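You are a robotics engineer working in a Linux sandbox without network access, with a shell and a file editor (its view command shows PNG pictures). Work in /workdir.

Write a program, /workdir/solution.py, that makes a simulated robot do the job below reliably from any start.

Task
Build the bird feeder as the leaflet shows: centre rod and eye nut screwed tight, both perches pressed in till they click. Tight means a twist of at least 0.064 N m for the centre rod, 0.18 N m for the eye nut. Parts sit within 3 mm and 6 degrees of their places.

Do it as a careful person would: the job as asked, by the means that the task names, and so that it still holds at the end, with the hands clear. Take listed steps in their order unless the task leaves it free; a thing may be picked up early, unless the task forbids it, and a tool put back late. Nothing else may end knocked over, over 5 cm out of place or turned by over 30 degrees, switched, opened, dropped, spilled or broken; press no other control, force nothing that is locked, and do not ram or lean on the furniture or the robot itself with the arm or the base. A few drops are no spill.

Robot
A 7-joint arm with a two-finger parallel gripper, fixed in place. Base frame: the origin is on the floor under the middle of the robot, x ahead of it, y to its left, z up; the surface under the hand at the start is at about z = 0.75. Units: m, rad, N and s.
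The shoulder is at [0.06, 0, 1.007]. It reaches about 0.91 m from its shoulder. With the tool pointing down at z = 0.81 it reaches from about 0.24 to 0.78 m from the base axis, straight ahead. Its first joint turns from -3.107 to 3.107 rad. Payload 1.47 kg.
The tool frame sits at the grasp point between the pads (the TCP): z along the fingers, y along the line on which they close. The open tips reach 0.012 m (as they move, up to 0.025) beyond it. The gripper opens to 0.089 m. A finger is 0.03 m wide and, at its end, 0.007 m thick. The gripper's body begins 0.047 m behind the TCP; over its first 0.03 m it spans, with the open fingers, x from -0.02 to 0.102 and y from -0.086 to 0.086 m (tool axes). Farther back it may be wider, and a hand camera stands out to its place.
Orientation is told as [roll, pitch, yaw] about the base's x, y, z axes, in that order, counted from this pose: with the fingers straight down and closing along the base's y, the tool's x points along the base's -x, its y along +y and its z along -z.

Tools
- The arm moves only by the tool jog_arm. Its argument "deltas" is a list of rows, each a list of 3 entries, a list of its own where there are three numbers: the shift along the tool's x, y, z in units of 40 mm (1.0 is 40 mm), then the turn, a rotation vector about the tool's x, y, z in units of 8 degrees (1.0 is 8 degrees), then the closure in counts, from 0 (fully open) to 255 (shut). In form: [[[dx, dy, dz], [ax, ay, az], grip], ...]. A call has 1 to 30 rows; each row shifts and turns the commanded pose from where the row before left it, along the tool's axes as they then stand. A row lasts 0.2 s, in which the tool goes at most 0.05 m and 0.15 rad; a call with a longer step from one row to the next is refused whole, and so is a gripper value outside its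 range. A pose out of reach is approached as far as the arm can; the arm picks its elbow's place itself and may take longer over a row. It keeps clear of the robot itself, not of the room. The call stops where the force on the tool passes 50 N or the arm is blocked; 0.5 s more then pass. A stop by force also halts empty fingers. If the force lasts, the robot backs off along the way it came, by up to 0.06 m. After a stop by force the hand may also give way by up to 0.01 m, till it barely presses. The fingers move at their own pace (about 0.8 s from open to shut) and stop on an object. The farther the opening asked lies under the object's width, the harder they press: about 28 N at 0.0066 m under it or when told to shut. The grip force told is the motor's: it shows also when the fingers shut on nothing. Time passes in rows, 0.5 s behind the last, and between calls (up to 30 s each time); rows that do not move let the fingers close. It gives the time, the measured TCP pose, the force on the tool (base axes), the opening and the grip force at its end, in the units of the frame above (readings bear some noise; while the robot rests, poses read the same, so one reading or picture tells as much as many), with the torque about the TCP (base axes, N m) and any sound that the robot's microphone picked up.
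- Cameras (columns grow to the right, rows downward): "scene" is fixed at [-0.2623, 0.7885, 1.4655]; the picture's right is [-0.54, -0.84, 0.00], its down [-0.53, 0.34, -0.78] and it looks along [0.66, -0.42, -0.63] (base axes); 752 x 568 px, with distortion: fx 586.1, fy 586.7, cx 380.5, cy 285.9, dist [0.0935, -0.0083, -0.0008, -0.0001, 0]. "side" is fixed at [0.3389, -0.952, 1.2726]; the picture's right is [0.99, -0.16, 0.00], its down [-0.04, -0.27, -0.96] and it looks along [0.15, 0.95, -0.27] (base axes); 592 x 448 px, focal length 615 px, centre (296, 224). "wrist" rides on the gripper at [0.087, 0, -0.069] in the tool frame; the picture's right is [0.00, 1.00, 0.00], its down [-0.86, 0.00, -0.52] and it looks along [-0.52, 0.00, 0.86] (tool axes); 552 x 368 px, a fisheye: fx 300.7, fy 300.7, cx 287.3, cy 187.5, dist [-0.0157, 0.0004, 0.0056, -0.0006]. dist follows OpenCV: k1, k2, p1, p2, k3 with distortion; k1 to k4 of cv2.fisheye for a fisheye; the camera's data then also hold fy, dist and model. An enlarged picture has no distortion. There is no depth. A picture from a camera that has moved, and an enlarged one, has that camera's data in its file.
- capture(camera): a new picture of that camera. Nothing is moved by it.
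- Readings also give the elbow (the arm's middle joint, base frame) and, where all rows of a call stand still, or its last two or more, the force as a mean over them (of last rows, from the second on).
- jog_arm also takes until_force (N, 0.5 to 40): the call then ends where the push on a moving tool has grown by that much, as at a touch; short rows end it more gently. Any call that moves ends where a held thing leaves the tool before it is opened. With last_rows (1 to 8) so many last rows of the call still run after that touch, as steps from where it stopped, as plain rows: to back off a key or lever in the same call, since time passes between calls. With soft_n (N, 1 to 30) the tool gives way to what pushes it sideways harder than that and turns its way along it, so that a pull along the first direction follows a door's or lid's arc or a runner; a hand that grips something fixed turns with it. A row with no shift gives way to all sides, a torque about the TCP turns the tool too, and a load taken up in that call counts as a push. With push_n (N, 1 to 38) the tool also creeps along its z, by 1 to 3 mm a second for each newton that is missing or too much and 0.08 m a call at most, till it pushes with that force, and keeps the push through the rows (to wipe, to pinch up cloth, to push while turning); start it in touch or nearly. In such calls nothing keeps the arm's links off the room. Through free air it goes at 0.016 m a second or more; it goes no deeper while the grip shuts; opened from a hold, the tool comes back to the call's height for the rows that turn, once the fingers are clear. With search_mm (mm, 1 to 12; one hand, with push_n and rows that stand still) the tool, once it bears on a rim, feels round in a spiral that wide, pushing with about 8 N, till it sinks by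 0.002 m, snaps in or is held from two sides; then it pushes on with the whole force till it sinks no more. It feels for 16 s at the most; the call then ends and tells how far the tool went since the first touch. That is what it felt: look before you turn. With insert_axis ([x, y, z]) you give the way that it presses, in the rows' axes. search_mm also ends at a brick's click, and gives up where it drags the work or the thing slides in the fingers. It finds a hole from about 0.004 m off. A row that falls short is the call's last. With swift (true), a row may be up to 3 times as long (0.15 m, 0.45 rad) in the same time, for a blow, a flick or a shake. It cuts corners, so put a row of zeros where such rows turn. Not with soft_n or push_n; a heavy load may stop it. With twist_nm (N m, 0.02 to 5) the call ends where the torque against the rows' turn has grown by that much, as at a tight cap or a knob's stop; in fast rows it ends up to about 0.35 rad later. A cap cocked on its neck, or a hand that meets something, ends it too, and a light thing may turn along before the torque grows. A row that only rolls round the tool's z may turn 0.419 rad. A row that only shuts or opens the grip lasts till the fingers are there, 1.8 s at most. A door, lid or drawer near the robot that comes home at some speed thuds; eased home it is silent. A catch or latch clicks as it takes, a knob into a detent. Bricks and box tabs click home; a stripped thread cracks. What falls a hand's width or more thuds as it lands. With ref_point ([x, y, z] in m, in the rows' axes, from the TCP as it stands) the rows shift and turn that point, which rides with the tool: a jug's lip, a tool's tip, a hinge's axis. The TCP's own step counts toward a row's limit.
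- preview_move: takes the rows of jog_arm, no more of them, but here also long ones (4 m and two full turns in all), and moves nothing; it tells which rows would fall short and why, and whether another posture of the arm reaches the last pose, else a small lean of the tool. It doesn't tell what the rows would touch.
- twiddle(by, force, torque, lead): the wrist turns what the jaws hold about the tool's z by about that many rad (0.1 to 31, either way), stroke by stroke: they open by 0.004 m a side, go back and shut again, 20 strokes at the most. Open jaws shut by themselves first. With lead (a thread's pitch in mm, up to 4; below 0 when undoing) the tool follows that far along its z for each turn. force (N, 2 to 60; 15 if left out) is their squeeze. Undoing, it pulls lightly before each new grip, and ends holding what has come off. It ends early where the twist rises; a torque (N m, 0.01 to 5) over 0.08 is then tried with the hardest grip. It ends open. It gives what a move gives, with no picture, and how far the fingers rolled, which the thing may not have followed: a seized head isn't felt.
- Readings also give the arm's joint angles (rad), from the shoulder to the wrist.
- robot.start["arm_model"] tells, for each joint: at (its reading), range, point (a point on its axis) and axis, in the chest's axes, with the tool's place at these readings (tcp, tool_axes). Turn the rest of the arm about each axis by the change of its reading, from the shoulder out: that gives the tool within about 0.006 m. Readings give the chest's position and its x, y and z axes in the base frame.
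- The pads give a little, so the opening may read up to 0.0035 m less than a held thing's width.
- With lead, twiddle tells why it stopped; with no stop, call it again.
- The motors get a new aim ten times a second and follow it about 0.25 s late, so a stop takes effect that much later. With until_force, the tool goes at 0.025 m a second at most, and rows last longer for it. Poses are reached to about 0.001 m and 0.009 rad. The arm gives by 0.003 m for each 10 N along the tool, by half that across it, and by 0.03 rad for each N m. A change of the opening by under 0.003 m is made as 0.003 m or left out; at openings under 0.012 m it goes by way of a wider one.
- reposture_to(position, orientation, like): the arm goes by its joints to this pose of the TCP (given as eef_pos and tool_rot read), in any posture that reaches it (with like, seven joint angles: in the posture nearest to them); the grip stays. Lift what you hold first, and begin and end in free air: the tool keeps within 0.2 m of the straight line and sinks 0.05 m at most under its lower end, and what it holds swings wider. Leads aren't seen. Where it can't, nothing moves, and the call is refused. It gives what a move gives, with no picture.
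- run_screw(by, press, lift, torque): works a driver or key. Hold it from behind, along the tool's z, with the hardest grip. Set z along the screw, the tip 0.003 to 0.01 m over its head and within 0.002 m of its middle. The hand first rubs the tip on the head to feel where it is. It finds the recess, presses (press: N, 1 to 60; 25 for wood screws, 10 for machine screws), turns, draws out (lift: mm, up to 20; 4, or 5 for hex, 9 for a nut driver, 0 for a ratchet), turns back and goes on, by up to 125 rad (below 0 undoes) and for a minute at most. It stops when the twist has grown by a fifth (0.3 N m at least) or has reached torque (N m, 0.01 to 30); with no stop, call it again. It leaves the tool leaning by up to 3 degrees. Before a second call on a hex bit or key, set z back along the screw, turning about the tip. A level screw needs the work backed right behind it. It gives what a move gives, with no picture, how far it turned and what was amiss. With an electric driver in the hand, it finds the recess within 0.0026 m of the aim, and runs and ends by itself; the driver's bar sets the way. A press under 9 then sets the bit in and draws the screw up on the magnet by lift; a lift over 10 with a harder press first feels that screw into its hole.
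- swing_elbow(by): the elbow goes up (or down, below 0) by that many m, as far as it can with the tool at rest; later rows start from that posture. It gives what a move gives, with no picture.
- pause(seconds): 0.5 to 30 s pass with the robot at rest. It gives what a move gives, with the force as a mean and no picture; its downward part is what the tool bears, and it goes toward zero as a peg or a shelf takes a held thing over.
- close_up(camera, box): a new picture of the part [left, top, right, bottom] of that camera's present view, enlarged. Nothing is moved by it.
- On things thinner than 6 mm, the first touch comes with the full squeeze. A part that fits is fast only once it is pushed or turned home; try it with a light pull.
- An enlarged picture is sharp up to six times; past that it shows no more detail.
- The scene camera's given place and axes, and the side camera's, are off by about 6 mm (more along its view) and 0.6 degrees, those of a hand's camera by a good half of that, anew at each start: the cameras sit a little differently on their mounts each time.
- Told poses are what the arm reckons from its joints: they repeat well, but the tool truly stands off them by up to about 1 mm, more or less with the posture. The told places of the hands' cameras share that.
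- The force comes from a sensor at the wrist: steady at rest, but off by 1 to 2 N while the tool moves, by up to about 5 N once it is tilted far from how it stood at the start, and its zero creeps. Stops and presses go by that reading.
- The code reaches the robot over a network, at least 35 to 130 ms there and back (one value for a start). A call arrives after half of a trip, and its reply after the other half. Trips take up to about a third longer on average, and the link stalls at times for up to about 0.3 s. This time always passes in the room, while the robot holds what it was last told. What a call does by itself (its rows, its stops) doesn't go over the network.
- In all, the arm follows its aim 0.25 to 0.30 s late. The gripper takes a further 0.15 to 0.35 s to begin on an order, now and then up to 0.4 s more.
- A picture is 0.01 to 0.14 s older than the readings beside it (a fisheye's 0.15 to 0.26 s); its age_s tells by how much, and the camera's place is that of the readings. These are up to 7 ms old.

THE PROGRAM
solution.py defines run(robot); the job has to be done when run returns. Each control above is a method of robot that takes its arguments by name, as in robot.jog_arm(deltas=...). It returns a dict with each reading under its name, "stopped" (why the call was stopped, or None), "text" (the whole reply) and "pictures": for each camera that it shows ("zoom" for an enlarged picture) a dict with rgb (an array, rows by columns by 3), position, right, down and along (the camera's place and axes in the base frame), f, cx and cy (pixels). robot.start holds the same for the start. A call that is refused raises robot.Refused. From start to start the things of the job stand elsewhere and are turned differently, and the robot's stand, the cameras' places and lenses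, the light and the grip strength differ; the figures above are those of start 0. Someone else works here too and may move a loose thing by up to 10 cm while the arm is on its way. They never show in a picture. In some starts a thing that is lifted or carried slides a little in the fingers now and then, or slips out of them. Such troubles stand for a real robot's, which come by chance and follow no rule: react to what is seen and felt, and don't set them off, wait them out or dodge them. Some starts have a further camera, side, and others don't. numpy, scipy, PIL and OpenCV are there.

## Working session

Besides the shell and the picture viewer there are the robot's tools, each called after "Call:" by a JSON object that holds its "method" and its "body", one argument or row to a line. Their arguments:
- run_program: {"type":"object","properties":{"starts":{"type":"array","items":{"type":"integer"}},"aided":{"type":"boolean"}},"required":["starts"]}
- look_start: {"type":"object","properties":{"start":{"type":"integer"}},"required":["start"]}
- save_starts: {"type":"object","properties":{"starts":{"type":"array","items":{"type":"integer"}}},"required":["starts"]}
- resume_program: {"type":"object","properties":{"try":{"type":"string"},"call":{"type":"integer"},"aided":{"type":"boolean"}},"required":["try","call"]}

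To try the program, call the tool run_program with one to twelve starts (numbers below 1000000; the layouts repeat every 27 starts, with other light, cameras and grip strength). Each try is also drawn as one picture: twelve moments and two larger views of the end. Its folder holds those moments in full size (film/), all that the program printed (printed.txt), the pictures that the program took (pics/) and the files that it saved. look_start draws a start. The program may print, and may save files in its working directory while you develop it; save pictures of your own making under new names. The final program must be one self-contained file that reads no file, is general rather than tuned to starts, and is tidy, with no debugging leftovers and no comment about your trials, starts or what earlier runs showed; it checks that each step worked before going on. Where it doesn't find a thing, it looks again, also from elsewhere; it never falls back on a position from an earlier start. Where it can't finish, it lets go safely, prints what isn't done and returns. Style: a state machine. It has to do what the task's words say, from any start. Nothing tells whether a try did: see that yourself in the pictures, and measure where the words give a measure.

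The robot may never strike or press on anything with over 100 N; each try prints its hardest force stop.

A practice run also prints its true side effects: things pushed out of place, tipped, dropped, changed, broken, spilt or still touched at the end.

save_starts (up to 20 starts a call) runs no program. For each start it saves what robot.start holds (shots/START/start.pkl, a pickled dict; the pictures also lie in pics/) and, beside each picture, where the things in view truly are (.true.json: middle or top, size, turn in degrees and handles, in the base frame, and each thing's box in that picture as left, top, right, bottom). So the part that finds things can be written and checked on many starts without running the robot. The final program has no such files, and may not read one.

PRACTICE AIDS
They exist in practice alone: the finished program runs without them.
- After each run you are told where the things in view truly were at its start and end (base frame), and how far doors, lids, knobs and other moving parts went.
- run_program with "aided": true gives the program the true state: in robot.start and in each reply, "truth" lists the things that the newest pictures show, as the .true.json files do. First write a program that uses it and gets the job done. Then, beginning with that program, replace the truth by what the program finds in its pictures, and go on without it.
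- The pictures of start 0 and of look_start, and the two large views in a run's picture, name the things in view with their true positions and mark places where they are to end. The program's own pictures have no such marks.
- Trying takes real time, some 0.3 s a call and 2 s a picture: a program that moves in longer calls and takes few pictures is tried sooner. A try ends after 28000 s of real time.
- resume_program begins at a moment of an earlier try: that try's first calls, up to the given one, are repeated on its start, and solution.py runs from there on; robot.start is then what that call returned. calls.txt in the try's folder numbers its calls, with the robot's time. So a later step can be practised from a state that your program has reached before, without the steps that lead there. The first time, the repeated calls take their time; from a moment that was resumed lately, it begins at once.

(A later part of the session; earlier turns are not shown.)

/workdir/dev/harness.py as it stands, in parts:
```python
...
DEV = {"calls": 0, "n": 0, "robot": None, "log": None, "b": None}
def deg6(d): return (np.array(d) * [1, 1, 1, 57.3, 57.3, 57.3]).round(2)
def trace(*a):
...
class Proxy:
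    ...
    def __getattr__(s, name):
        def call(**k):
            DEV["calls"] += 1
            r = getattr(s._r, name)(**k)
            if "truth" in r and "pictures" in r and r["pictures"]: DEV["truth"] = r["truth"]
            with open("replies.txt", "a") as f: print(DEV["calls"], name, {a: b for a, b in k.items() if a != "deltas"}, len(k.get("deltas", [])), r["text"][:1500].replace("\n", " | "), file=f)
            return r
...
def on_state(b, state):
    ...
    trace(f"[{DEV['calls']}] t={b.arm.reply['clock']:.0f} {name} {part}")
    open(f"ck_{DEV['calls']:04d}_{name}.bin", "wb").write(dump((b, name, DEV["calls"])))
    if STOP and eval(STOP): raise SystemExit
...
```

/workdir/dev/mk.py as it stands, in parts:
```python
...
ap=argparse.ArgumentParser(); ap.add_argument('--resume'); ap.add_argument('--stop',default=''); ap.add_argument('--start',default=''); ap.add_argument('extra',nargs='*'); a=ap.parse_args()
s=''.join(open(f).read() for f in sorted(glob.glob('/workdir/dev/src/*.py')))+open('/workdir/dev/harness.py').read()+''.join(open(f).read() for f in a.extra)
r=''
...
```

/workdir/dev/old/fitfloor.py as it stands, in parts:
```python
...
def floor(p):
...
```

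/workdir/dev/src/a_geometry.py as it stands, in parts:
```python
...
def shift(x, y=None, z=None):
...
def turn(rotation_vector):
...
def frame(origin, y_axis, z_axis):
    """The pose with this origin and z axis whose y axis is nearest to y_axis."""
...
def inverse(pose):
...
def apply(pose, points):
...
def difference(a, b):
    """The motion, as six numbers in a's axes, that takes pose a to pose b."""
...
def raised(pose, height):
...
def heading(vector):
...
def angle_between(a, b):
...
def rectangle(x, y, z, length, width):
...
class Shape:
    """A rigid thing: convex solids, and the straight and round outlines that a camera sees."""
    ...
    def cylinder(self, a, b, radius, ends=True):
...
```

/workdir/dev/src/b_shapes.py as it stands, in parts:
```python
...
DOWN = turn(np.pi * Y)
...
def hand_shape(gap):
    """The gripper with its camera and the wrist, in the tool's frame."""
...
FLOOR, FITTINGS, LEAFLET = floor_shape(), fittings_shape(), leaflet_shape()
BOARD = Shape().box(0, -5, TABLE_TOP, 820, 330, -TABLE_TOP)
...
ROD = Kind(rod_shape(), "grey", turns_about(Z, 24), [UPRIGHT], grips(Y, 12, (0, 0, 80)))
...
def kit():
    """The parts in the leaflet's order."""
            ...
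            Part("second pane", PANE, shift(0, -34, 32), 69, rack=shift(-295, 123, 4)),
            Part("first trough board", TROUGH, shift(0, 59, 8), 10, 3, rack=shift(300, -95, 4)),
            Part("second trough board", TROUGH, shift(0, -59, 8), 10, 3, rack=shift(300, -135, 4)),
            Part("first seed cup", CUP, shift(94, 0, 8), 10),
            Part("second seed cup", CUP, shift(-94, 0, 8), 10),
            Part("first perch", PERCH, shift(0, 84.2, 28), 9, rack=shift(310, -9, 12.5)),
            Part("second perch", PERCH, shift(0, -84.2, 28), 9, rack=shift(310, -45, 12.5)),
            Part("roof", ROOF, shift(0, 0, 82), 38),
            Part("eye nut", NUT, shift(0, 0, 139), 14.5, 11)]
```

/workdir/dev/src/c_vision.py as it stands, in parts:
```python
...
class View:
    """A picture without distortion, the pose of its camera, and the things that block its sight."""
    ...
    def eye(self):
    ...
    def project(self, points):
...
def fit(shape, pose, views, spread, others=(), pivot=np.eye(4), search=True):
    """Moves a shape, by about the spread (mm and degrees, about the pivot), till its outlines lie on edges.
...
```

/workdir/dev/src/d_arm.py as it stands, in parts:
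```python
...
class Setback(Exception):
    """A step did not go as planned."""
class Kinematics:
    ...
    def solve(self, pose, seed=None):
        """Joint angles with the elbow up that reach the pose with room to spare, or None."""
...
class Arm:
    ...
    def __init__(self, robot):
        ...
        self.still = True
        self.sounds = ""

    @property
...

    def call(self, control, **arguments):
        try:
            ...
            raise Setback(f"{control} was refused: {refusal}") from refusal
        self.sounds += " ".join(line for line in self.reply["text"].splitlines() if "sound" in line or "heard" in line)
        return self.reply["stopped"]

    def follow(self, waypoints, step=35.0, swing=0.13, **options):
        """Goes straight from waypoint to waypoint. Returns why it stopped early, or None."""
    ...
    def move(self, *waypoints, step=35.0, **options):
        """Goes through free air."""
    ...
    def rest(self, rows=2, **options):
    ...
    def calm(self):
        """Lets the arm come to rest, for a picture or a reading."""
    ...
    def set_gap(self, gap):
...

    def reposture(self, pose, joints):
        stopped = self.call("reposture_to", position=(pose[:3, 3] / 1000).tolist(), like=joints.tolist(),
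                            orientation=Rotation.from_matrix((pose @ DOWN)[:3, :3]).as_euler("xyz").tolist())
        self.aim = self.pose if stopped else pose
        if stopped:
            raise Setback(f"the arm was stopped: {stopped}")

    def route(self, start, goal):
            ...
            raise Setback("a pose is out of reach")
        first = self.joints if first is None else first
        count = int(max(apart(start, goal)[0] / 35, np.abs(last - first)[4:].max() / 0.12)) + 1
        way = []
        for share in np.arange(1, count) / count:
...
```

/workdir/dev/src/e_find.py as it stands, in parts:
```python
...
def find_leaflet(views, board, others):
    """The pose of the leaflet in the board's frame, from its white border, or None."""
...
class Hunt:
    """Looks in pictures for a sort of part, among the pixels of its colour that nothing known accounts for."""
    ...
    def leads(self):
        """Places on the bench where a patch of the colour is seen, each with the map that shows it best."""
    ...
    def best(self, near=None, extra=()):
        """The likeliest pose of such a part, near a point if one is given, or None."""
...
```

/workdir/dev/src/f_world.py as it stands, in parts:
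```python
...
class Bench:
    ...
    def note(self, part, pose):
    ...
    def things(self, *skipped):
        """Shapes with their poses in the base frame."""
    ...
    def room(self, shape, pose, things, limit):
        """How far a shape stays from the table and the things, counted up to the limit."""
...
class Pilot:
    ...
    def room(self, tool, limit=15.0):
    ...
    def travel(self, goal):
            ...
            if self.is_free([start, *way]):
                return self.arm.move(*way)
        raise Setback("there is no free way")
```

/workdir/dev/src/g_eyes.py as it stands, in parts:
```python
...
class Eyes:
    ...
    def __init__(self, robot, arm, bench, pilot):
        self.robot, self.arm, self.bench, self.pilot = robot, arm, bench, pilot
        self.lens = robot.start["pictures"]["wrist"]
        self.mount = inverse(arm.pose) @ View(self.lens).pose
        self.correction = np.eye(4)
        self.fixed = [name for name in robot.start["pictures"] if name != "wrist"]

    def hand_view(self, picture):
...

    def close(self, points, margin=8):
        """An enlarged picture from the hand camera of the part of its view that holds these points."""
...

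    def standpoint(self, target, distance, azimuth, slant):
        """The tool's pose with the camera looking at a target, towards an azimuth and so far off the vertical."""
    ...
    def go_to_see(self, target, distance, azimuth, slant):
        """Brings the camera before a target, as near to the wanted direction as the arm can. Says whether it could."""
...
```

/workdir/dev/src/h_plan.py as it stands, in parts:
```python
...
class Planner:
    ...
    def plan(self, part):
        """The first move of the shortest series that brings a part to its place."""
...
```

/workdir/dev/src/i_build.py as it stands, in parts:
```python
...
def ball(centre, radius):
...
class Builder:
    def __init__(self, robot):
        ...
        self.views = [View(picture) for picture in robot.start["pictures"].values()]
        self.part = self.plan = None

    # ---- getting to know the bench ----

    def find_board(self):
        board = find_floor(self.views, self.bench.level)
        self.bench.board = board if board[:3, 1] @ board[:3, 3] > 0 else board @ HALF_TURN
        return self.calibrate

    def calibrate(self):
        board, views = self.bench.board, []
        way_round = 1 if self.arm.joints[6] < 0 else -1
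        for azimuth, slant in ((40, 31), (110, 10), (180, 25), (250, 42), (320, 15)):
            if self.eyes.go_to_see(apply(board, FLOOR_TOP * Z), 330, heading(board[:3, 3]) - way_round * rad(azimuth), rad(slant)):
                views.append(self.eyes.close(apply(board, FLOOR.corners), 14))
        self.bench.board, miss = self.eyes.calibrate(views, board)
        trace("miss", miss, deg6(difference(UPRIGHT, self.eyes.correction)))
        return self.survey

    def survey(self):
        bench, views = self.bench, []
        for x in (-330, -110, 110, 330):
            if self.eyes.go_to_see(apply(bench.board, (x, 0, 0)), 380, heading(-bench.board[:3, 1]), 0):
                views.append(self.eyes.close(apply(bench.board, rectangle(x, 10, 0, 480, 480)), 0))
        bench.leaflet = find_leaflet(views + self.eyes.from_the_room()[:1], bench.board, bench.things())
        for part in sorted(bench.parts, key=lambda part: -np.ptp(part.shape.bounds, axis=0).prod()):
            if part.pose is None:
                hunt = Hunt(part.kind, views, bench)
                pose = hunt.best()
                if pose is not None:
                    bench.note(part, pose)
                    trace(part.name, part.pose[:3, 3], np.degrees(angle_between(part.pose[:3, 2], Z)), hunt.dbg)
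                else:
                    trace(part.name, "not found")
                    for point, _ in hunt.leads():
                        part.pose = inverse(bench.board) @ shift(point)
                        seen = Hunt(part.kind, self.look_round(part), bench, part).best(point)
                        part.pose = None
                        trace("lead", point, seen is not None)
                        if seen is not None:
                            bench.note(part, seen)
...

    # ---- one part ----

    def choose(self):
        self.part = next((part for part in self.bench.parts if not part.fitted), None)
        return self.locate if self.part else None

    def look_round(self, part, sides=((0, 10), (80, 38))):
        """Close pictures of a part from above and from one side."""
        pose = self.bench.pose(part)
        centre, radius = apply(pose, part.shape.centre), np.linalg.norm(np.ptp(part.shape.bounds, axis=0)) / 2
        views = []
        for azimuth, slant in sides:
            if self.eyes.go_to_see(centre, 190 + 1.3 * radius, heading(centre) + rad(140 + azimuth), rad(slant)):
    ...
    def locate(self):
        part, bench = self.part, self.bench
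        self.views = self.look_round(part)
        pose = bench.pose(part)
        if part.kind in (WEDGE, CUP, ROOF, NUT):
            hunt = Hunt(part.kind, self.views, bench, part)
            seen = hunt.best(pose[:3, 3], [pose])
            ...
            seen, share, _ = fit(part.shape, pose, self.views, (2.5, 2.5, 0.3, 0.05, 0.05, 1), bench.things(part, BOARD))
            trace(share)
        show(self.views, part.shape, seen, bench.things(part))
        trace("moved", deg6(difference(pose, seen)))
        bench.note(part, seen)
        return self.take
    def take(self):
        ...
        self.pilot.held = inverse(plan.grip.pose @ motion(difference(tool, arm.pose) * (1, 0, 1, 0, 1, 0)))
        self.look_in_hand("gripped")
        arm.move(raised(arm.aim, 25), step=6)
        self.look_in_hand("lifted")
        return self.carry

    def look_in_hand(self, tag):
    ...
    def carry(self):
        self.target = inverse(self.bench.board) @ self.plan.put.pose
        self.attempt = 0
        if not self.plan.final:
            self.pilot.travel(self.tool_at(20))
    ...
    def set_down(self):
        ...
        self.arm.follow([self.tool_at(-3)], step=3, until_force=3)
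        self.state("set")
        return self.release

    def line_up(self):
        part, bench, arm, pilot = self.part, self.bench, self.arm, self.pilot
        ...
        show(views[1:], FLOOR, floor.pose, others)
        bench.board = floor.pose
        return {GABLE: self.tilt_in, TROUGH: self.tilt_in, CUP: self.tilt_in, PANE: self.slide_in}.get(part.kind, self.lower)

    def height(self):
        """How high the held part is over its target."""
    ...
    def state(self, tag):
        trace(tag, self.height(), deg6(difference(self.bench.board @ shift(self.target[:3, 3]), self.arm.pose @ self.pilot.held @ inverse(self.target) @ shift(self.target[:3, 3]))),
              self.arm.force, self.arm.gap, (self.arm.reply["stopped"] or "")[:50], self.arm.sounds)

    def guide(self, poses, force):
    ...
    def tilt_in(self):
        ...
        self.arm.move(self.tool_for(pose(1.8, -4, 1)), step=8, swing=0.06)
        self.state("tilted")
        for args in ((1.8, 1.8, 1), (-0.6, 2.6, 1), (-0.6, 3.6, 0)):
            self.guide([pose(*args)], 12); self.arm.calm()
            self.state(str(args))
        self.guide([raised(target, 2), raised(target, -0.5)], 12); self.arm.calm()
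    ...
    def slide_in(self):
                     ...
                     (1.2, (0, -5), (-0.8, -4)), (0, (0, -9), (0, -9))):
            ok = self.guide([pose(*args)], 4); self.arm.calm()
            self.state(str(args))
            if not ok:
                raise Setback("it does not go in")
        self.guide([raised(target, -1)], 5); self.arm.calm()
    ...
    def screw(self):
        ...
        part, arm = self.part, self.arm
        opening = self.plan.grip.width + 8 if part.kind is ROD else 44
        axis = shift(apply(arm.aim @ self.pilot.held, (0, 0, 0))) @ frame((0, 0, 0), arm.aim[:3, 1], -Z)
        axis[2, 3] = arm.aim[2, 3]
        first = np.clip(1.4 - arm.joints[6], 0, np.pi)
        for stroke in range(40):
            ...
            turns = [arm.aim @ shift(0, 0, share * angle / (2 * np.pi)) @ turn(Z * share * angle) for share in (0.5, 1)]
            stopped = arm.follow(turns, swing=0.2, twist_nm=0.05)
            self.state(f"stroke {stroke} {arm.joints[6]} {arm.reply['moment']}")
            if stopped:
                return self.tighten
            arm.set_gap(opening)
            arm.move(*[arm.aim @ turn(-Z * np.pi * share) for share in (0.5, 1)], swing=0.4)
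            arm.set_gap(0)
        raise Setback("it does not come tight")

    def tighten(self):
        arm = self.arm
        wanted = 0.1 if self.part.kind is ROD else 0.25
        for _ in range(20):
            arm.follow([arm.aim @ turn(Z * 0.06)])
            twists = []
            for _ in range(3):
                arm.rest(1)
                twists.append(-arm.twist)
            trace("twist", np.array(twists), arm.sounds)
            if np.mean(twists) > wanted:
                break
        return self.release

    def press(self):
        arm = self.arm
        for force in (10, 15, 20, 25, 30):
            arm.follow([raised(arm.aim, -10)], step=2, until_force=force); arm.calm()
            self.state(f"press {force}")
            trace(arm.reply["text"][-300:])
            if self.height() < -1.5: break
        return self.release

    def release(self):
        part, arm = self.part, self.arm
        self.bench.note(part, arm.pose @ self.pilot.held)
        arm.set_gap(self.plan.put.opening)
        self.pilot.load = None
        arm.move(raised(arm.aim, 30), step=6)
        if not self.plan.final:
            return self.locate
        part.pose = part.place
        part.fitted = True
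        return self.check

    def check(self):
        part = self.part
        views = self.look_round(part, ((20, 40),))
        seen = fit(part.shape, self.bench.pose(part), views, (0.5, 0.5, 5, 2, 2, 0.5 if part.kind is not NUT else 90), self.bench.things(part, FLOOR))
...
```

```bash
cd /workdir/dev; python - <<'E'
import re
def sub(f,a,b,c=1):
    s=open('src/'+f).read(); assert a in s,(f,a); open('src/'+f,'w').write(s.replace(a,b,c))
sub('b_shapes.py','shift(0, 59, 8), 10, 3','shift(0, 59, 6), 12, 5')
sub('b_shapes.py','shift(0, -59, 8), 10, 3','shift(0, -59, 6), 12, 5')
sub('b_shapes.py','shift(94, 0, 8), 10','shift(94, 0, 6), 12, 1')
sub('b_shapes.py','shift(-94, 0, 8), 10','shift(-94, 0, 6), 12, 1')
sub('b_shapes.py','shift(0, 84.2, 28), 9','shift(0, 84.2, 30.5), 6.5')
sub('b_shapes.py','shift(0, -84.2, 28), 9','shift(0, -84.2, 30.5), 6.5')
sub('b_shapes.py','shift(0, 0, 139), 14.5, 11','shift(0, 0, 139.5), 14, 6')
sub('b_shapes.py','shift(0, 0, 82), 38','shift(0, 0, 82.3), 38')
sub('d_arm.py','''        self.sounds = ""
''','''        self.snapped = False
''')
sub('d_arm.py','''        self.sounds += " ".join(line for line in self.reply["text"].splitlines() if "sound" in line or "heard" in line)
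        return self.reply["stopped"]
''','''        heard = " ".join(line for line in self.reply["text"].splitlines() if line.startswith("heard"))
        self.snapped |= "snap" in heard or "click" in heard
        if heard: trace(heard)
        if "left the tool" in (self.reply["stopped"] or ""):
            self.aim, self.still = self.pose, False
            raise Setback("it slipped out of the fingers")
        return self.reply["stopped"]
''')
sub('d_arm.py','''    def call(self, control''','''    def body(self):
        """The upper arm, the forearm and the hand, as shapes with their poses."""
        shoulder, elbow = self.kinematics.points[0], np.array(self.reply["elbow"]) * 1000
        links = Shape().cylinder(shoulder, elbow, 65).cylinder(elbow, apply(self.pose, -290 * Z), 70)
        return [(links, np.eye(4)), (hand_shape(round(self.gap)), self.pose)]

    def call(self, control''')
sub('d_arm.py','''    def reposture(self, pose, joints):
        stopped = self.call("reposture_to", position=(pose[:3, 3] / 1000).tolist(), like=joints.tolist(),
                            orientation=Rotation.from_matrix((pose @ DOWN)[:3, :3]).as_euler("xyz").tolist())
        self.aim = self.pose if stopped else pose
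        if stopped:
            raise Setback(f"the arm was stopped: {stopped}")
''','''    def untwist(self):
        """Brings an elbow that has drifted aside back over the arm, with the tool staying where it is."""
        pose = self.aim
        while abs(self.joints[2]) > 0.4:
            twist = self.joints[2]
            seed = self.joints - np.clip(twist, -0.5, 0.5) * np.array([-1, 0, 1, 0, 0, 0, 0])
            joints = self.kinematics.solve(pose, seed)
            if joints is None or abs(joints - self.joints).max() > 1.2:
                return
            t0 = self.reply["clock"]
            stopped = self.call("reposture_to", position=(pose[:3, 3] / 1000).tolist(), like=joints.tolist(),
                                orientation=Rotation.from_matrix((pose @ DOWN)[:3, :3]).as_euler("xyz").tolist())
            trace("untwist", twist, self.joints - joints, deg6(difference(pose, self.pose)), self.reply["clock"] - t0, stopped)
            self.aim, self.still = self.pose, False
            if stopped:
                raise Setback(f"the arm was stopped: {stopped}")
            if abs(self.joints[2]) > abs(twist) - 0.1:
                return
''')
sub('d_arm.py','''        first = self.joints if first is None else first
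''','''        first = self.joints if first is None else first
        first[6] += 2 * np.pi * round((self.joints[6] - first[6]) / (2 * np.pi)) * (start is self.aim)
''')
sub('f_world.py','''                return self.arm.move(*way)
''','''                if len(way) > 1 and self.room(way[-2], 20) >= 20:
                    self.arm.move(*way[:-1])
                    self.arm.untwist()
                    way = way[-1:]
                return self.arm.move(*way)
''')
s=open('src/g_eyes.py').read()
a=s.index('    def close(self'); b=s.index('    def standpoint')
s=s[:a]+'''    def enlarged(self, camera, pixels, margin):
        """An enlarged picture of the part of a camera's view that holds these pixels."""
        size = np.array(self.lenses[camera]["rgb"].shape[1::-1])
        low, high = np.clip([pixels.min(0) - margin, pixels.max(0) + margin], 0, size)
        half = np.maximum((high - low) / 2, 46)
        middle = np.clip((low + high) / 2, half, size - half)
        box = np.concatenate([middle - half, middle + half]).round().astype(int).tolist()
        return self.robot.close_up(camera=camera, box=box)["pictures"]["zoom"]

    def close(self, points, margin=8):
        """An enlarged picture of these points from the hand camera."""
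        self.arm.calm()
        lens = self.lenses["wrist"]
        local = apply(inverse(self.arm.pose @ self.mount), points)
        sideways = np.linalg.norm(local[:, :2], axis=1, keepdims=True) + 1e-9
        pixels = local[:, :2] / sideways * np.arctan2(sideways, local[:, 2:]) * lens["f"] + (lens["cx"], lens["cy"])
        return self.hand_view(self.enlarged("wrist", pixels, margin))

    def from_the_room(self, points=None):
        """Pictures from the fixed cameras, whole or enlarged round the points."""
        self.arm.calm()
        views = []
        for camera, whole in self.fixed.items():
            if points is None:
                picture = self.robot.capture(camera=camera)["pictures"][camera]
            else:
                picture = self.enlarged(camera, whole.project(points), 12)
            views.append(View(picture, inverse(whole.told) @ whole.pose, self.arm.body()))
        return views

    def set_right(self, view, spread, *skipped):
        """Moves a fixed camera so that it sees the floor where the floor is. Says whether it could."""
        seen = fit(FLOOR, self.bench.board, [view], spread, self.bench.things(FLOOR, BOARD, *skipped))
        trace("set_right", seen.share, seen.length, deg6(difference(self.bench.board, seen.pose)))
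        if seen.share > 0.55 and seen.length > 30:
            view.pose = self.bench.board @ inverse(seen.pose) @ view.pose
            return True
        return False

    def calibrate_room(self):
        for whole, view in zip(self.fixed.values(), self.from_the_room(apply(self.bench.board, FLOOR.corners))):
            if self.set_right(view, (14, 14, 10, 0.5, 0.5, 0.7)):
                whole.pose = whole.told @ inverse(view.told) @ view.pose

'''+s[b:]
s=s.replace('''        self.lens = robot.start["pictures"]["wrist"]
        self.mount = inverse(arm.pose) @ View(self.lens).pose
''','''        self.lenses = robot.start["pictures"]
        self.mount = inverse(arm.pose) @ View(self.lenses["wrist"]).pose
''').replace('''self.fixed = [name for name in robot.start["pictures"] if name != "wrist"]''','''self.fixed = {name: View(picture) for name, picture in self.lenses.items() if name != "wrist"}''')
open('src/g_eyes.py','w').write(s)

f='i_build.py'
sub(f,'''        self.part = self.plan = None
''','''        self.part = self.plan = None
        self.setbacks = 0

    def work(self, state):
        while state:
            on_state(self, state)
            try:
                state = state()
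            except Setback as setback:
                trace("SETBACK", setback)
                self.setbacks += 1
                state = self.recover if self.setbacks < 7 else self.give_up

    def holding(self):
        return self.pilot.load is not None and -3.5 < self.arm.gap - self.plan.grip.width < 2

    def recover(self):
        arm, pilot, part = self.arm, self.pilot, self.part
        if self.holding():
            self.attempt += 1
            arm.move(raised(arm.aim, max(part.entry - part.release + 15 - self.height(), 5)), step=6)
            return self.carry
        if pilot.load is not None:
            self.bench.note(part, arm.pose @ pilot.held)
            part.pose[2, 3], pilot.load = 0, None
        arm.set_gap(max(arm.gap, self.plan.take.opening if self.plan else 0))
        arm.move(raised(arm.aim, 30), step=6)
        return self.search

    def give_up(self):
        trace("GIVE UP", self.part.name)
        print("gave up", self.part.name)
        if self.holding():
            return None
        self.part.fitted = True
        return self.choose

    def search(self):
        part, bench = self.part, self.bench
        last, views = None if part.pose is None else bench.pose(part)[:3, 3], []
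        part.pose = None
        if last is not None and self.eyes.go_to_see(last, 380, heading(last) + np.pi, 0):
            views.append(self.eyes.close(ball(last, 190), 0))
            pose = Hunt(part.kind, views, bench).best()
            trace("near", pose is not None)
            if pose is not None:
                bench.note(part, pose)
                return self.locate
        self.views = self.overview()
        if not self.find(part, self.views):
            raise Setback("it is not to be seen")
        return self.locate
''')
s=open('src/'+f).read()
a=s.index('    def survey(self)'); b=s.index('    # ---- one part')
s=s[:a]+'''    def overview(self):
        board, views = self.bench.board, []
        for x in (-330, -110, 110, 330):
            if self.eyes.go_to_see(apply(board, (x, 0, 0)), 380, heading(-board[:3, 1]), 0):
                views.append(self.eyes.close(apply(board, rectangle(x, 10, 0, 480, 480)), 0))
        return views

    def find(self, part, views):
        """Notes where the pictures, or closer looks at what they hint at, show a part. Says whether they do."""
        hunt = Hunt(part.kind, views, self.bench)
        pose = hunt.best()
        for point, _ in hunt.leads() if pose is None else ():
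            pose = Hunt(part.kind, self.look_round(point, part.shape), self.bench).best(point)
            if pose is not None:
                break
        if pose is not None:
            self.bench.note(part, pose)
            trace("found", part.name, part.pose[:3, 3], np.degrees(angle_between(part.pose[:3, 2], Z)))
        return pose is not None

    def survey(self):
        bench, views = self.bench, self.overview()
        self.eyes.calibrate_room()
        bench.leaflet = find_leaflet(views + self.eyes.from_the_room()[:1], bench.board, bench.things())
        trace("leaflet", None if bench.leaflet is None else bench.leaflet[:3, 3])
        for part in sorted(bench.parts, key=lambda part: -np.ptp(part.shape.bounds, axis=0).prod()):
            if part.pose is None:
                self.find(part, views)
        return self.choose

'''+s[b:]
s=s.replace('''        return self.locate if self.part else None
''','''        self.setbacks = self.attempt = 0
        return None if self.part is None else self.search if self.part.pose is None else self.locate
''').replace('''    def look_round(self, part, sides=((0, 10), (80, 38))):
        """Close pictures of a part from above and from one side."""
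        pose = self.bench.pose(part)
        centre, radius = apply(pose, part.shape.centre), np.linalg.norm(np.ptp(part.shape.bounds, axis=0)) / 2
        views = []
''','''    def look_round(self, centre, shape, sides=((0, 10), (80, 38))):
        """Close pictures, from above and from one side, of a shape with its middle at this point."""
        radius, views = np.linalg.norm(np.ptp(shape.bounds, axis=0)) / 2, []
''').replace('''        self.views = self.look_round(part)
        pose = bench.pose(part)
''','''        pose = bench.pose(part)
        self.views = self.look_round(apply(pose, part.shape.centre), part.shape)
''').replace('''self.look_round(part, ((20, 40),))''','''self.look_round(apply(self.bench.pose(part), part.shape.centre), part.shape, ((20, 40),))''').replace('''            trace(share)
''','''            trace(share)
            if share < 0.45:
                raise Setback("it is not where it was")
''').replace('''        self.attempt = 0
        if not self.plan''','''        if not self.plan''').replace(', self.arm.sounds)',')').replace(', arm.sounds)',')')
s=s.replace('''        bench.board = floor.pose
''','''        bench.board = floor.pose
        self.views = views + self.eyes.from_the_room(np.concatenate([apply(bench.board, FLOOR.corners), apply(arm.pose @ pilot.held, part.shape.corners)]))
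''').replace('''        self.look_in_hand("gripped")
        arm.move(raised(arm.aim, 25), step=6)
        self.look_in_hand("lifted")
''','''        self.first_sight = self.look_in_hand("gripped")
        arm.move(raised(arm.aim, 25), step=6)
''')
s=s.replace('''        self.state("set")
''','''        self.state("set")
        if self.height() > 4:
            raise Setback("something is in the way")
''')
s=s.replace("twist_nm=0.05)","twist_nm=0.05 if part.kind is ROD else 0.1)").replace('''self.state(f"stroke {stroke} {arm.joints[6]} {arm.reply['moment']}")''','''if stopped or stroke < 2: self.state(f"stroke {stroke} {arm.joints[6]} {arm.reply['moment']}")''')
a=s.index('    def tighten(self)'); b=s.index('    def release(self)')
s=s[:a]+'''    def tighten(self):
        arm = self.arm
        wanted = 0.1 if self.part.kind is ROD else 0.24
        log = []
        for _ in range(24):
            if arm.joints[6] > 2.4:
                self.grip_anew()
            arm.follow([arm.aim @ turn(Z * 0.1)])
            twists = [-arm.twist]
            for _ in range(2):
                arm.rest(1)
                twists.append(-arm.twist)
            log.append(np.round(np.array(twists) * 100).astype(int).tolist())
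            if np.mean(twists[1:]) > wanted:
                break
        trace("twist", log)
        return self.release

    def grip_anew(self):
        arm = self.arm
        arm.set_gap(self.plan.grip.width + 8 if self.part.kind is ROD else 44)
        trace("zero", arm.twist) if arm.joints[6] > 2.4 else 0
        arm.move(*[arm.aim @ turn(-Z * np.pi * share) for share in (0.5, 1)], swing=0.4)
        arm.set_gap(0)

    def press(self):
        arm = self.arm
        arm.snapped = False
        for force in (12, 17, 22, 28):
            arm.follow([raised(arm.aim, -force * 0.7)], step=2, until_force=force)
            self.state(f"press {force}")
            if arm.snapped:
                return self.release
        raise Setback("it does not click")

'''+s[b:]
s=s.replace('''            arm.set_gap(opening)
            arm.move(*[arm.aim @ turn(-Z * np.pi * share) for share in (0.5, 1)], swing=0.4)
            arm.set_gap(0)
''','''            self.grip_anew()
''').replace('''        opening = self.plan.grip.width + 8 if part.kind is ROD else 44
        axis = shift(apply(arm.aim @ self.pilot.held, (0, 0, 0))) @ frame((0, 0, 0), arm.aim[:3, 1], -Z)
        axis[2, 3] = arm.aim[2, 3]
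''','')
s=s.replace('''            self.guide([pose(*args)], 12); self.arm.calm()
            self.state(str(args))''','''            if not self.guide([pose(*args)], 12): self.state(str(args))''').replace('''            ok = self.guide([pose(*args)], 4); self.arm.calm()
            self.state(str(args))
            if not ok:
''','''            if not self.guide([pose(*args)], 4):
                self.state(str(args))
''').replace('''        self.state("tilted")
''','')
open('src/'+f,'w').write(s)
h=open('harness.py').read()
h=h.replace('''    open(f"ck_''','''    b.truth = DEV.get("truth")
    open(f"ck_''').replace('''DEV["truth"] = r["truth"]''','''DEV["truth"] = r["truth"] + [t for t in DEV.get("truth", []) if not any(u["name"] == t["name"] for u in r["truth"])]''')
open('harness.py','w').write(h)
E
./mk.py; df -h /workdir | tail -1; du -sh ../runs/018_start3
```

```text
/dev/vda        252G  2.9G   79G   4% /
240M	../runs/018_start3
```

```bash
cd /workdir/dev; ./mk.py --stop "part=='first gable wall'"
```

```text
(no output)
```

Call:
{"method": "run_program", "body": {
  "starts": [1],
  "aided": true
}}

```text
start 1: the program ran to its end; ended at 339 s after 187 calls; force stops 0; side effects: none; picture: runs/019_start1/film.png
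truly, at the start (base frame, m): seed wedge middle [0.374, 0.527, 0.78], turned -133.0 degrees; gable wall middle [0.159, 0.548, 0.82], turned -45.0 degrees; clear pane middle [0.253, 0.585, 0.796], turned -45.0 degrees; trough board middle [0.52, 0.011, 0.78], turned -45.0 degrees; seed cup middle [0.299, 0.228, 0.778], turned -150.0 degrees; gable wall middle [0.216, 0.491, 0.82], turned 135.0 degrees; clear pane middle [0.281, 0.614, 0.796], turned -45.0 degrees; trough board middle [0.548, 0.039, 0.78], turned -45.0 degrees; seed cup middle [0.631, 0.374, 0.767], turned -45.0 degrees; feeder roof middle [0.655, 0.189, 0.79], turned -45.0 degrees; centre rod middle [0.205, 0.368, 0.835], turned -45.0 degrees; perch middle [0.59, 0.067, 0.775], turned -45.0 degrees; perch middle [0.616, 0.093, 0.775], turned -45.0 degrees; eye nut middle [0.351, 0.186, 0.771], turned 160.0 degrees
truly, at the end (base frame, m): seed wedge middle [0.403, 0.317, 0.786], turned -45.0 degrees; gable wall middle [0.159, 0.548, 0.82], turned -45.0 degrees; clear pane middle [0.253, 0.585, 0.796], turned -45.0 degrees; trough board middle [0.52, 0.011, 0.78], turned -45.0 degrees; seed cup middle [0.299, 0.228, 0.778], turned -150.0 degrees; gable wall middle [0.216, 0.491, 0.82], turned 135.0 degrees; clear pane middle [0.281, 0.614, 0.796], turned -45.0 degrees; trough board middle [0.548, 0.039, 0.78], turned -45.0 degrees; seed cup middle [0.631, 0.374, 0.767], turned -45.0 degrees; feeder roof middle [0.656, 0.189, 0.79], turned -45.0 degrees; centre rod middle [0.403, 0.317, 0.842], turned -60.0 degrees; perch middle [0.59, 0.067, 0.775], turned -45.0 degrees; perch middle [0.616, 0.093, 0.775], turned -45.0 degrees; eye nut middle [0.349, 0.188, 0.77], turned 160.0 degrees; feeder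 floor middle [0.403, 0.317, 0.778], turned -45.0 degrees; feeder project board middle [0.4, 0.315, 0.764], turned -45.0 degrees
```

```bash
cd /workdir/runs; cut -c1-200 019_start1/trace.txt
```

```text
    [0] t=0 find_board 
    [0] t=0 calibrate 
    untwist -0.68 [-0.03 -0.    0.03  0.01  0.   -0.01 -0.01] [ 0.28  0.08  0.13 -0.14 -0.18 -0.15] 1.50 None
    miss 0.09 [-0.86 -3.62 -3.4   0.34 -0.34  0.19]
    [17] t=27 survey 
    untwist -0.71 [-0.01 -0.    0.    0.    0.    0.   -0.  ] [-0.07 -0.01 -0.07  0.01 -0.07 -0.19] 1.50 None
    untwist -0.66 [ 0.5  -0.01 -0.5   0.   -0.02 -0.01  0.01] [-0.35  0.25 -0.35 -0.08  0.11  0.16] 1.40 None
    set_right 0.96 569.91 [ 5.1  -6.66 -0.31 -0.23 -0.35 -0.15]
    set_right 0.97 357.98 [-8.09 -4.4   3.69 -0.02  0.2   0.5 ]
    leaflet [-109.54  233.24   -7.17]
    found roof [270.3   87.98   0.02] 0.28
    found seed wedge [-167.47  126.69    0.67] 1.14
    found first seed cup [122.4  217.93   5.81] 92.08
    found second seed cup [ -11.15 -137.76    0.79] 2.27
    found eye nut [  66.63 -151.15    8.21] 86.81
    [41] t=53 choose 
    [41] t=53 locate centre rod
    untwist 0.53 [-0.01  0.    0.01  0.    0.01 -0.   -0.01] [-0.26 -0.35 -0.08  0.08 -0.09 -0.2 ] 1.50 None
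    0.88
    moved [ 0.38 -0.85  0.21  0.02  0.01 -0.  ]
    [49] t=74 take centre rod
    plan 0.01 True [ 0.  0. 80.] [ 0.  0. -1.] 0.00
    hover 0.83 [-0.18  0.34 -0.08  0.02  0.03  0.  ]
    gap 12.10 [ 0.06  0.09 -0.09] [-0.05 -0.56  0.55 -0.26  0.24 -0.08] None
    gripped 0.82 [-2.45 -0.46  1.6  -0.17  1.42 -0.  ] 12.10 TRUE [-0.7 -0.3  1.3] tilt 0/0
    [57] t=90 carry centre rod
    [60] t=95 line_up centre rod
    carried 0.83 [-3.62 -0.57 -0.11 -0.08  1.97 -0.  ] 12.10 TRUE [-0.3 -0.3  0.6] tilt 0/0
    floor 0.97 673.94 [ 0.06 -0.32 -0.   -0.    0.03  0.02]
    [65] t=96 lower centre rod
    over 12.79 [-0.42 -0.57 12.79 -0.2   0.13  0.23] [ 0.1  0.1 -0.9] 12.10 
    down -0.01 [-0.48 -0.5  -0.01 -0.2   0.05  0.34] [ 0.3  0.5 -2.4] 12.10 stopped in row 4: the force on the tool changed by
    [67] t=100 screw centre rod
    stroke 0 2.293 [0.0, -0.03, 0.01] -0.01 [-0.55 -0.43 -0.01 -0.2   0.05  0.34] [ 0.21  0.26 -2.97] 12.10 
    stroke 1 2.306 [-0.02, -0.03, -0.01] 0.09 [-1.22  0.21  0.09 -0.16  0.42 -0.06] [-0.7  0.6 -0.3] 12.10 
    stroke 12 2.032 [-0.03, -0.03, -0.1] -5.31 [-0.87 -0.54 -5.31  0.04  0.27 16.96] [-0.4  1.   0.2] 11.50 stopped in row 16: the torque grew by the amount a
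    [119] t=228 tighten centre rod
    zero 0.00
    twist [[13, 8, 5], [13, 10, 9], [10, 6, 5], [7, 5, 4], [8, 5, 4], [15, 12, 11]]
    [140] t=249 release centre rod
    [142] t=253 check centre rod
    check 0.88 [ 0.76 -0.3  -0.14  0.02  0.04 -0.  ] TRUE [-0.  -0.8 -0.5] tilt 0/0
    [145] t=256 choose centre rod
    [145] t=256 locate seed wedge
    untwist 0.44 [-0.01  0.    0.02 -0.   -0.01  0.    0.  ] [-0.66  0.53 -0.86  0.08  0.    0.  ] 1.30 None
    (0.52, 0.76, 2)
    moved [ 0.03  0.92  0.14  0.98  0.22 -0.12]
    [155] t=270 take seed wedge
    plan 3.65 True [15.5   0.   13.26] [-0.42  0.   -0.91] -0.42
    hover 0.74 [-1.15 -0.47 -0.08  0.06  0.4  -0.07]
    gap 36.00 [ 0.07 -0.17  0.17] [-0.57  0.14 -0.22 -0.22  0.    0.1 ] None
    gripped 0.71 [-0.66 -0.74  0.12 -0.32  0.4  -0.05] 36.00 TRUE [ 0.7 -0.7  1.6] tilt 0/0
    [164] t=289 carry seed wedge
    [168] t=305 line_up seed wedge
    carried 0.77 [ 1.22 -0.02 -0.68 -0.13  0.32 -0.03] 36.00 TRUE [ 1.2 -0.1  1.1] tilt 0/0
    floor 0.97 444.35 [ 1.71 -0.52 -0.15 -0.   -0.01 -0.18]
    [173] t=306 lower seed wedge
    over 143.47 [  0.29   0.2  143.47  -0.01  -0.29   0.04] [ 0.1  0.  -0.2] 36.00 
    down 100.67 [  0.85   0.25 100.67  -0.01  -0.29  -0.07] [ 0.3 -0.5  0.8] 36.00 stopped in row 13: the force on the tool changed b
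    felt 20.83 [-2.63  0.48 20.83 -0.27  0.51  0.57] [-0.03 -0.22  1.25] 36.00 
    down 4.13 [-2.49  0.06  4.13 -0.27  0.51  0.57] [ 0.4 -0.5 -0.2] 36.00 stopped in row 6: the force on the tool changed by
    felt -2.72 [-2.06 -0.22 -2.72 -0.06  0.39  0.07] [-0.94 -1.25  6.08] 36.00 stopped in row 3: it sank and bears again, or is h
    down -2.32 [-2.21 -0.32 -2.32 -0.11  0.39  0.21] [ 0.4  0.4 -0.4] 36.00 
    [181] t=329 release seed wedge
    [183] t=333 check seed wedge
    check 0.55 [-0.66 -0.49 -0.2  -0.3   0.16  0.11] TRUE [-1.7 -0.3 -0.9] tilt 0/0
    [187] t=339 choose seed wedge
    [187] t=339 locate first gable wall
    end 339.00
```

```bash
cd /workdir/dev; ./mk.py; rm -rf ../runs/00[3-9]* ../runs/01[0-7]*
```

```text
(no output)
```

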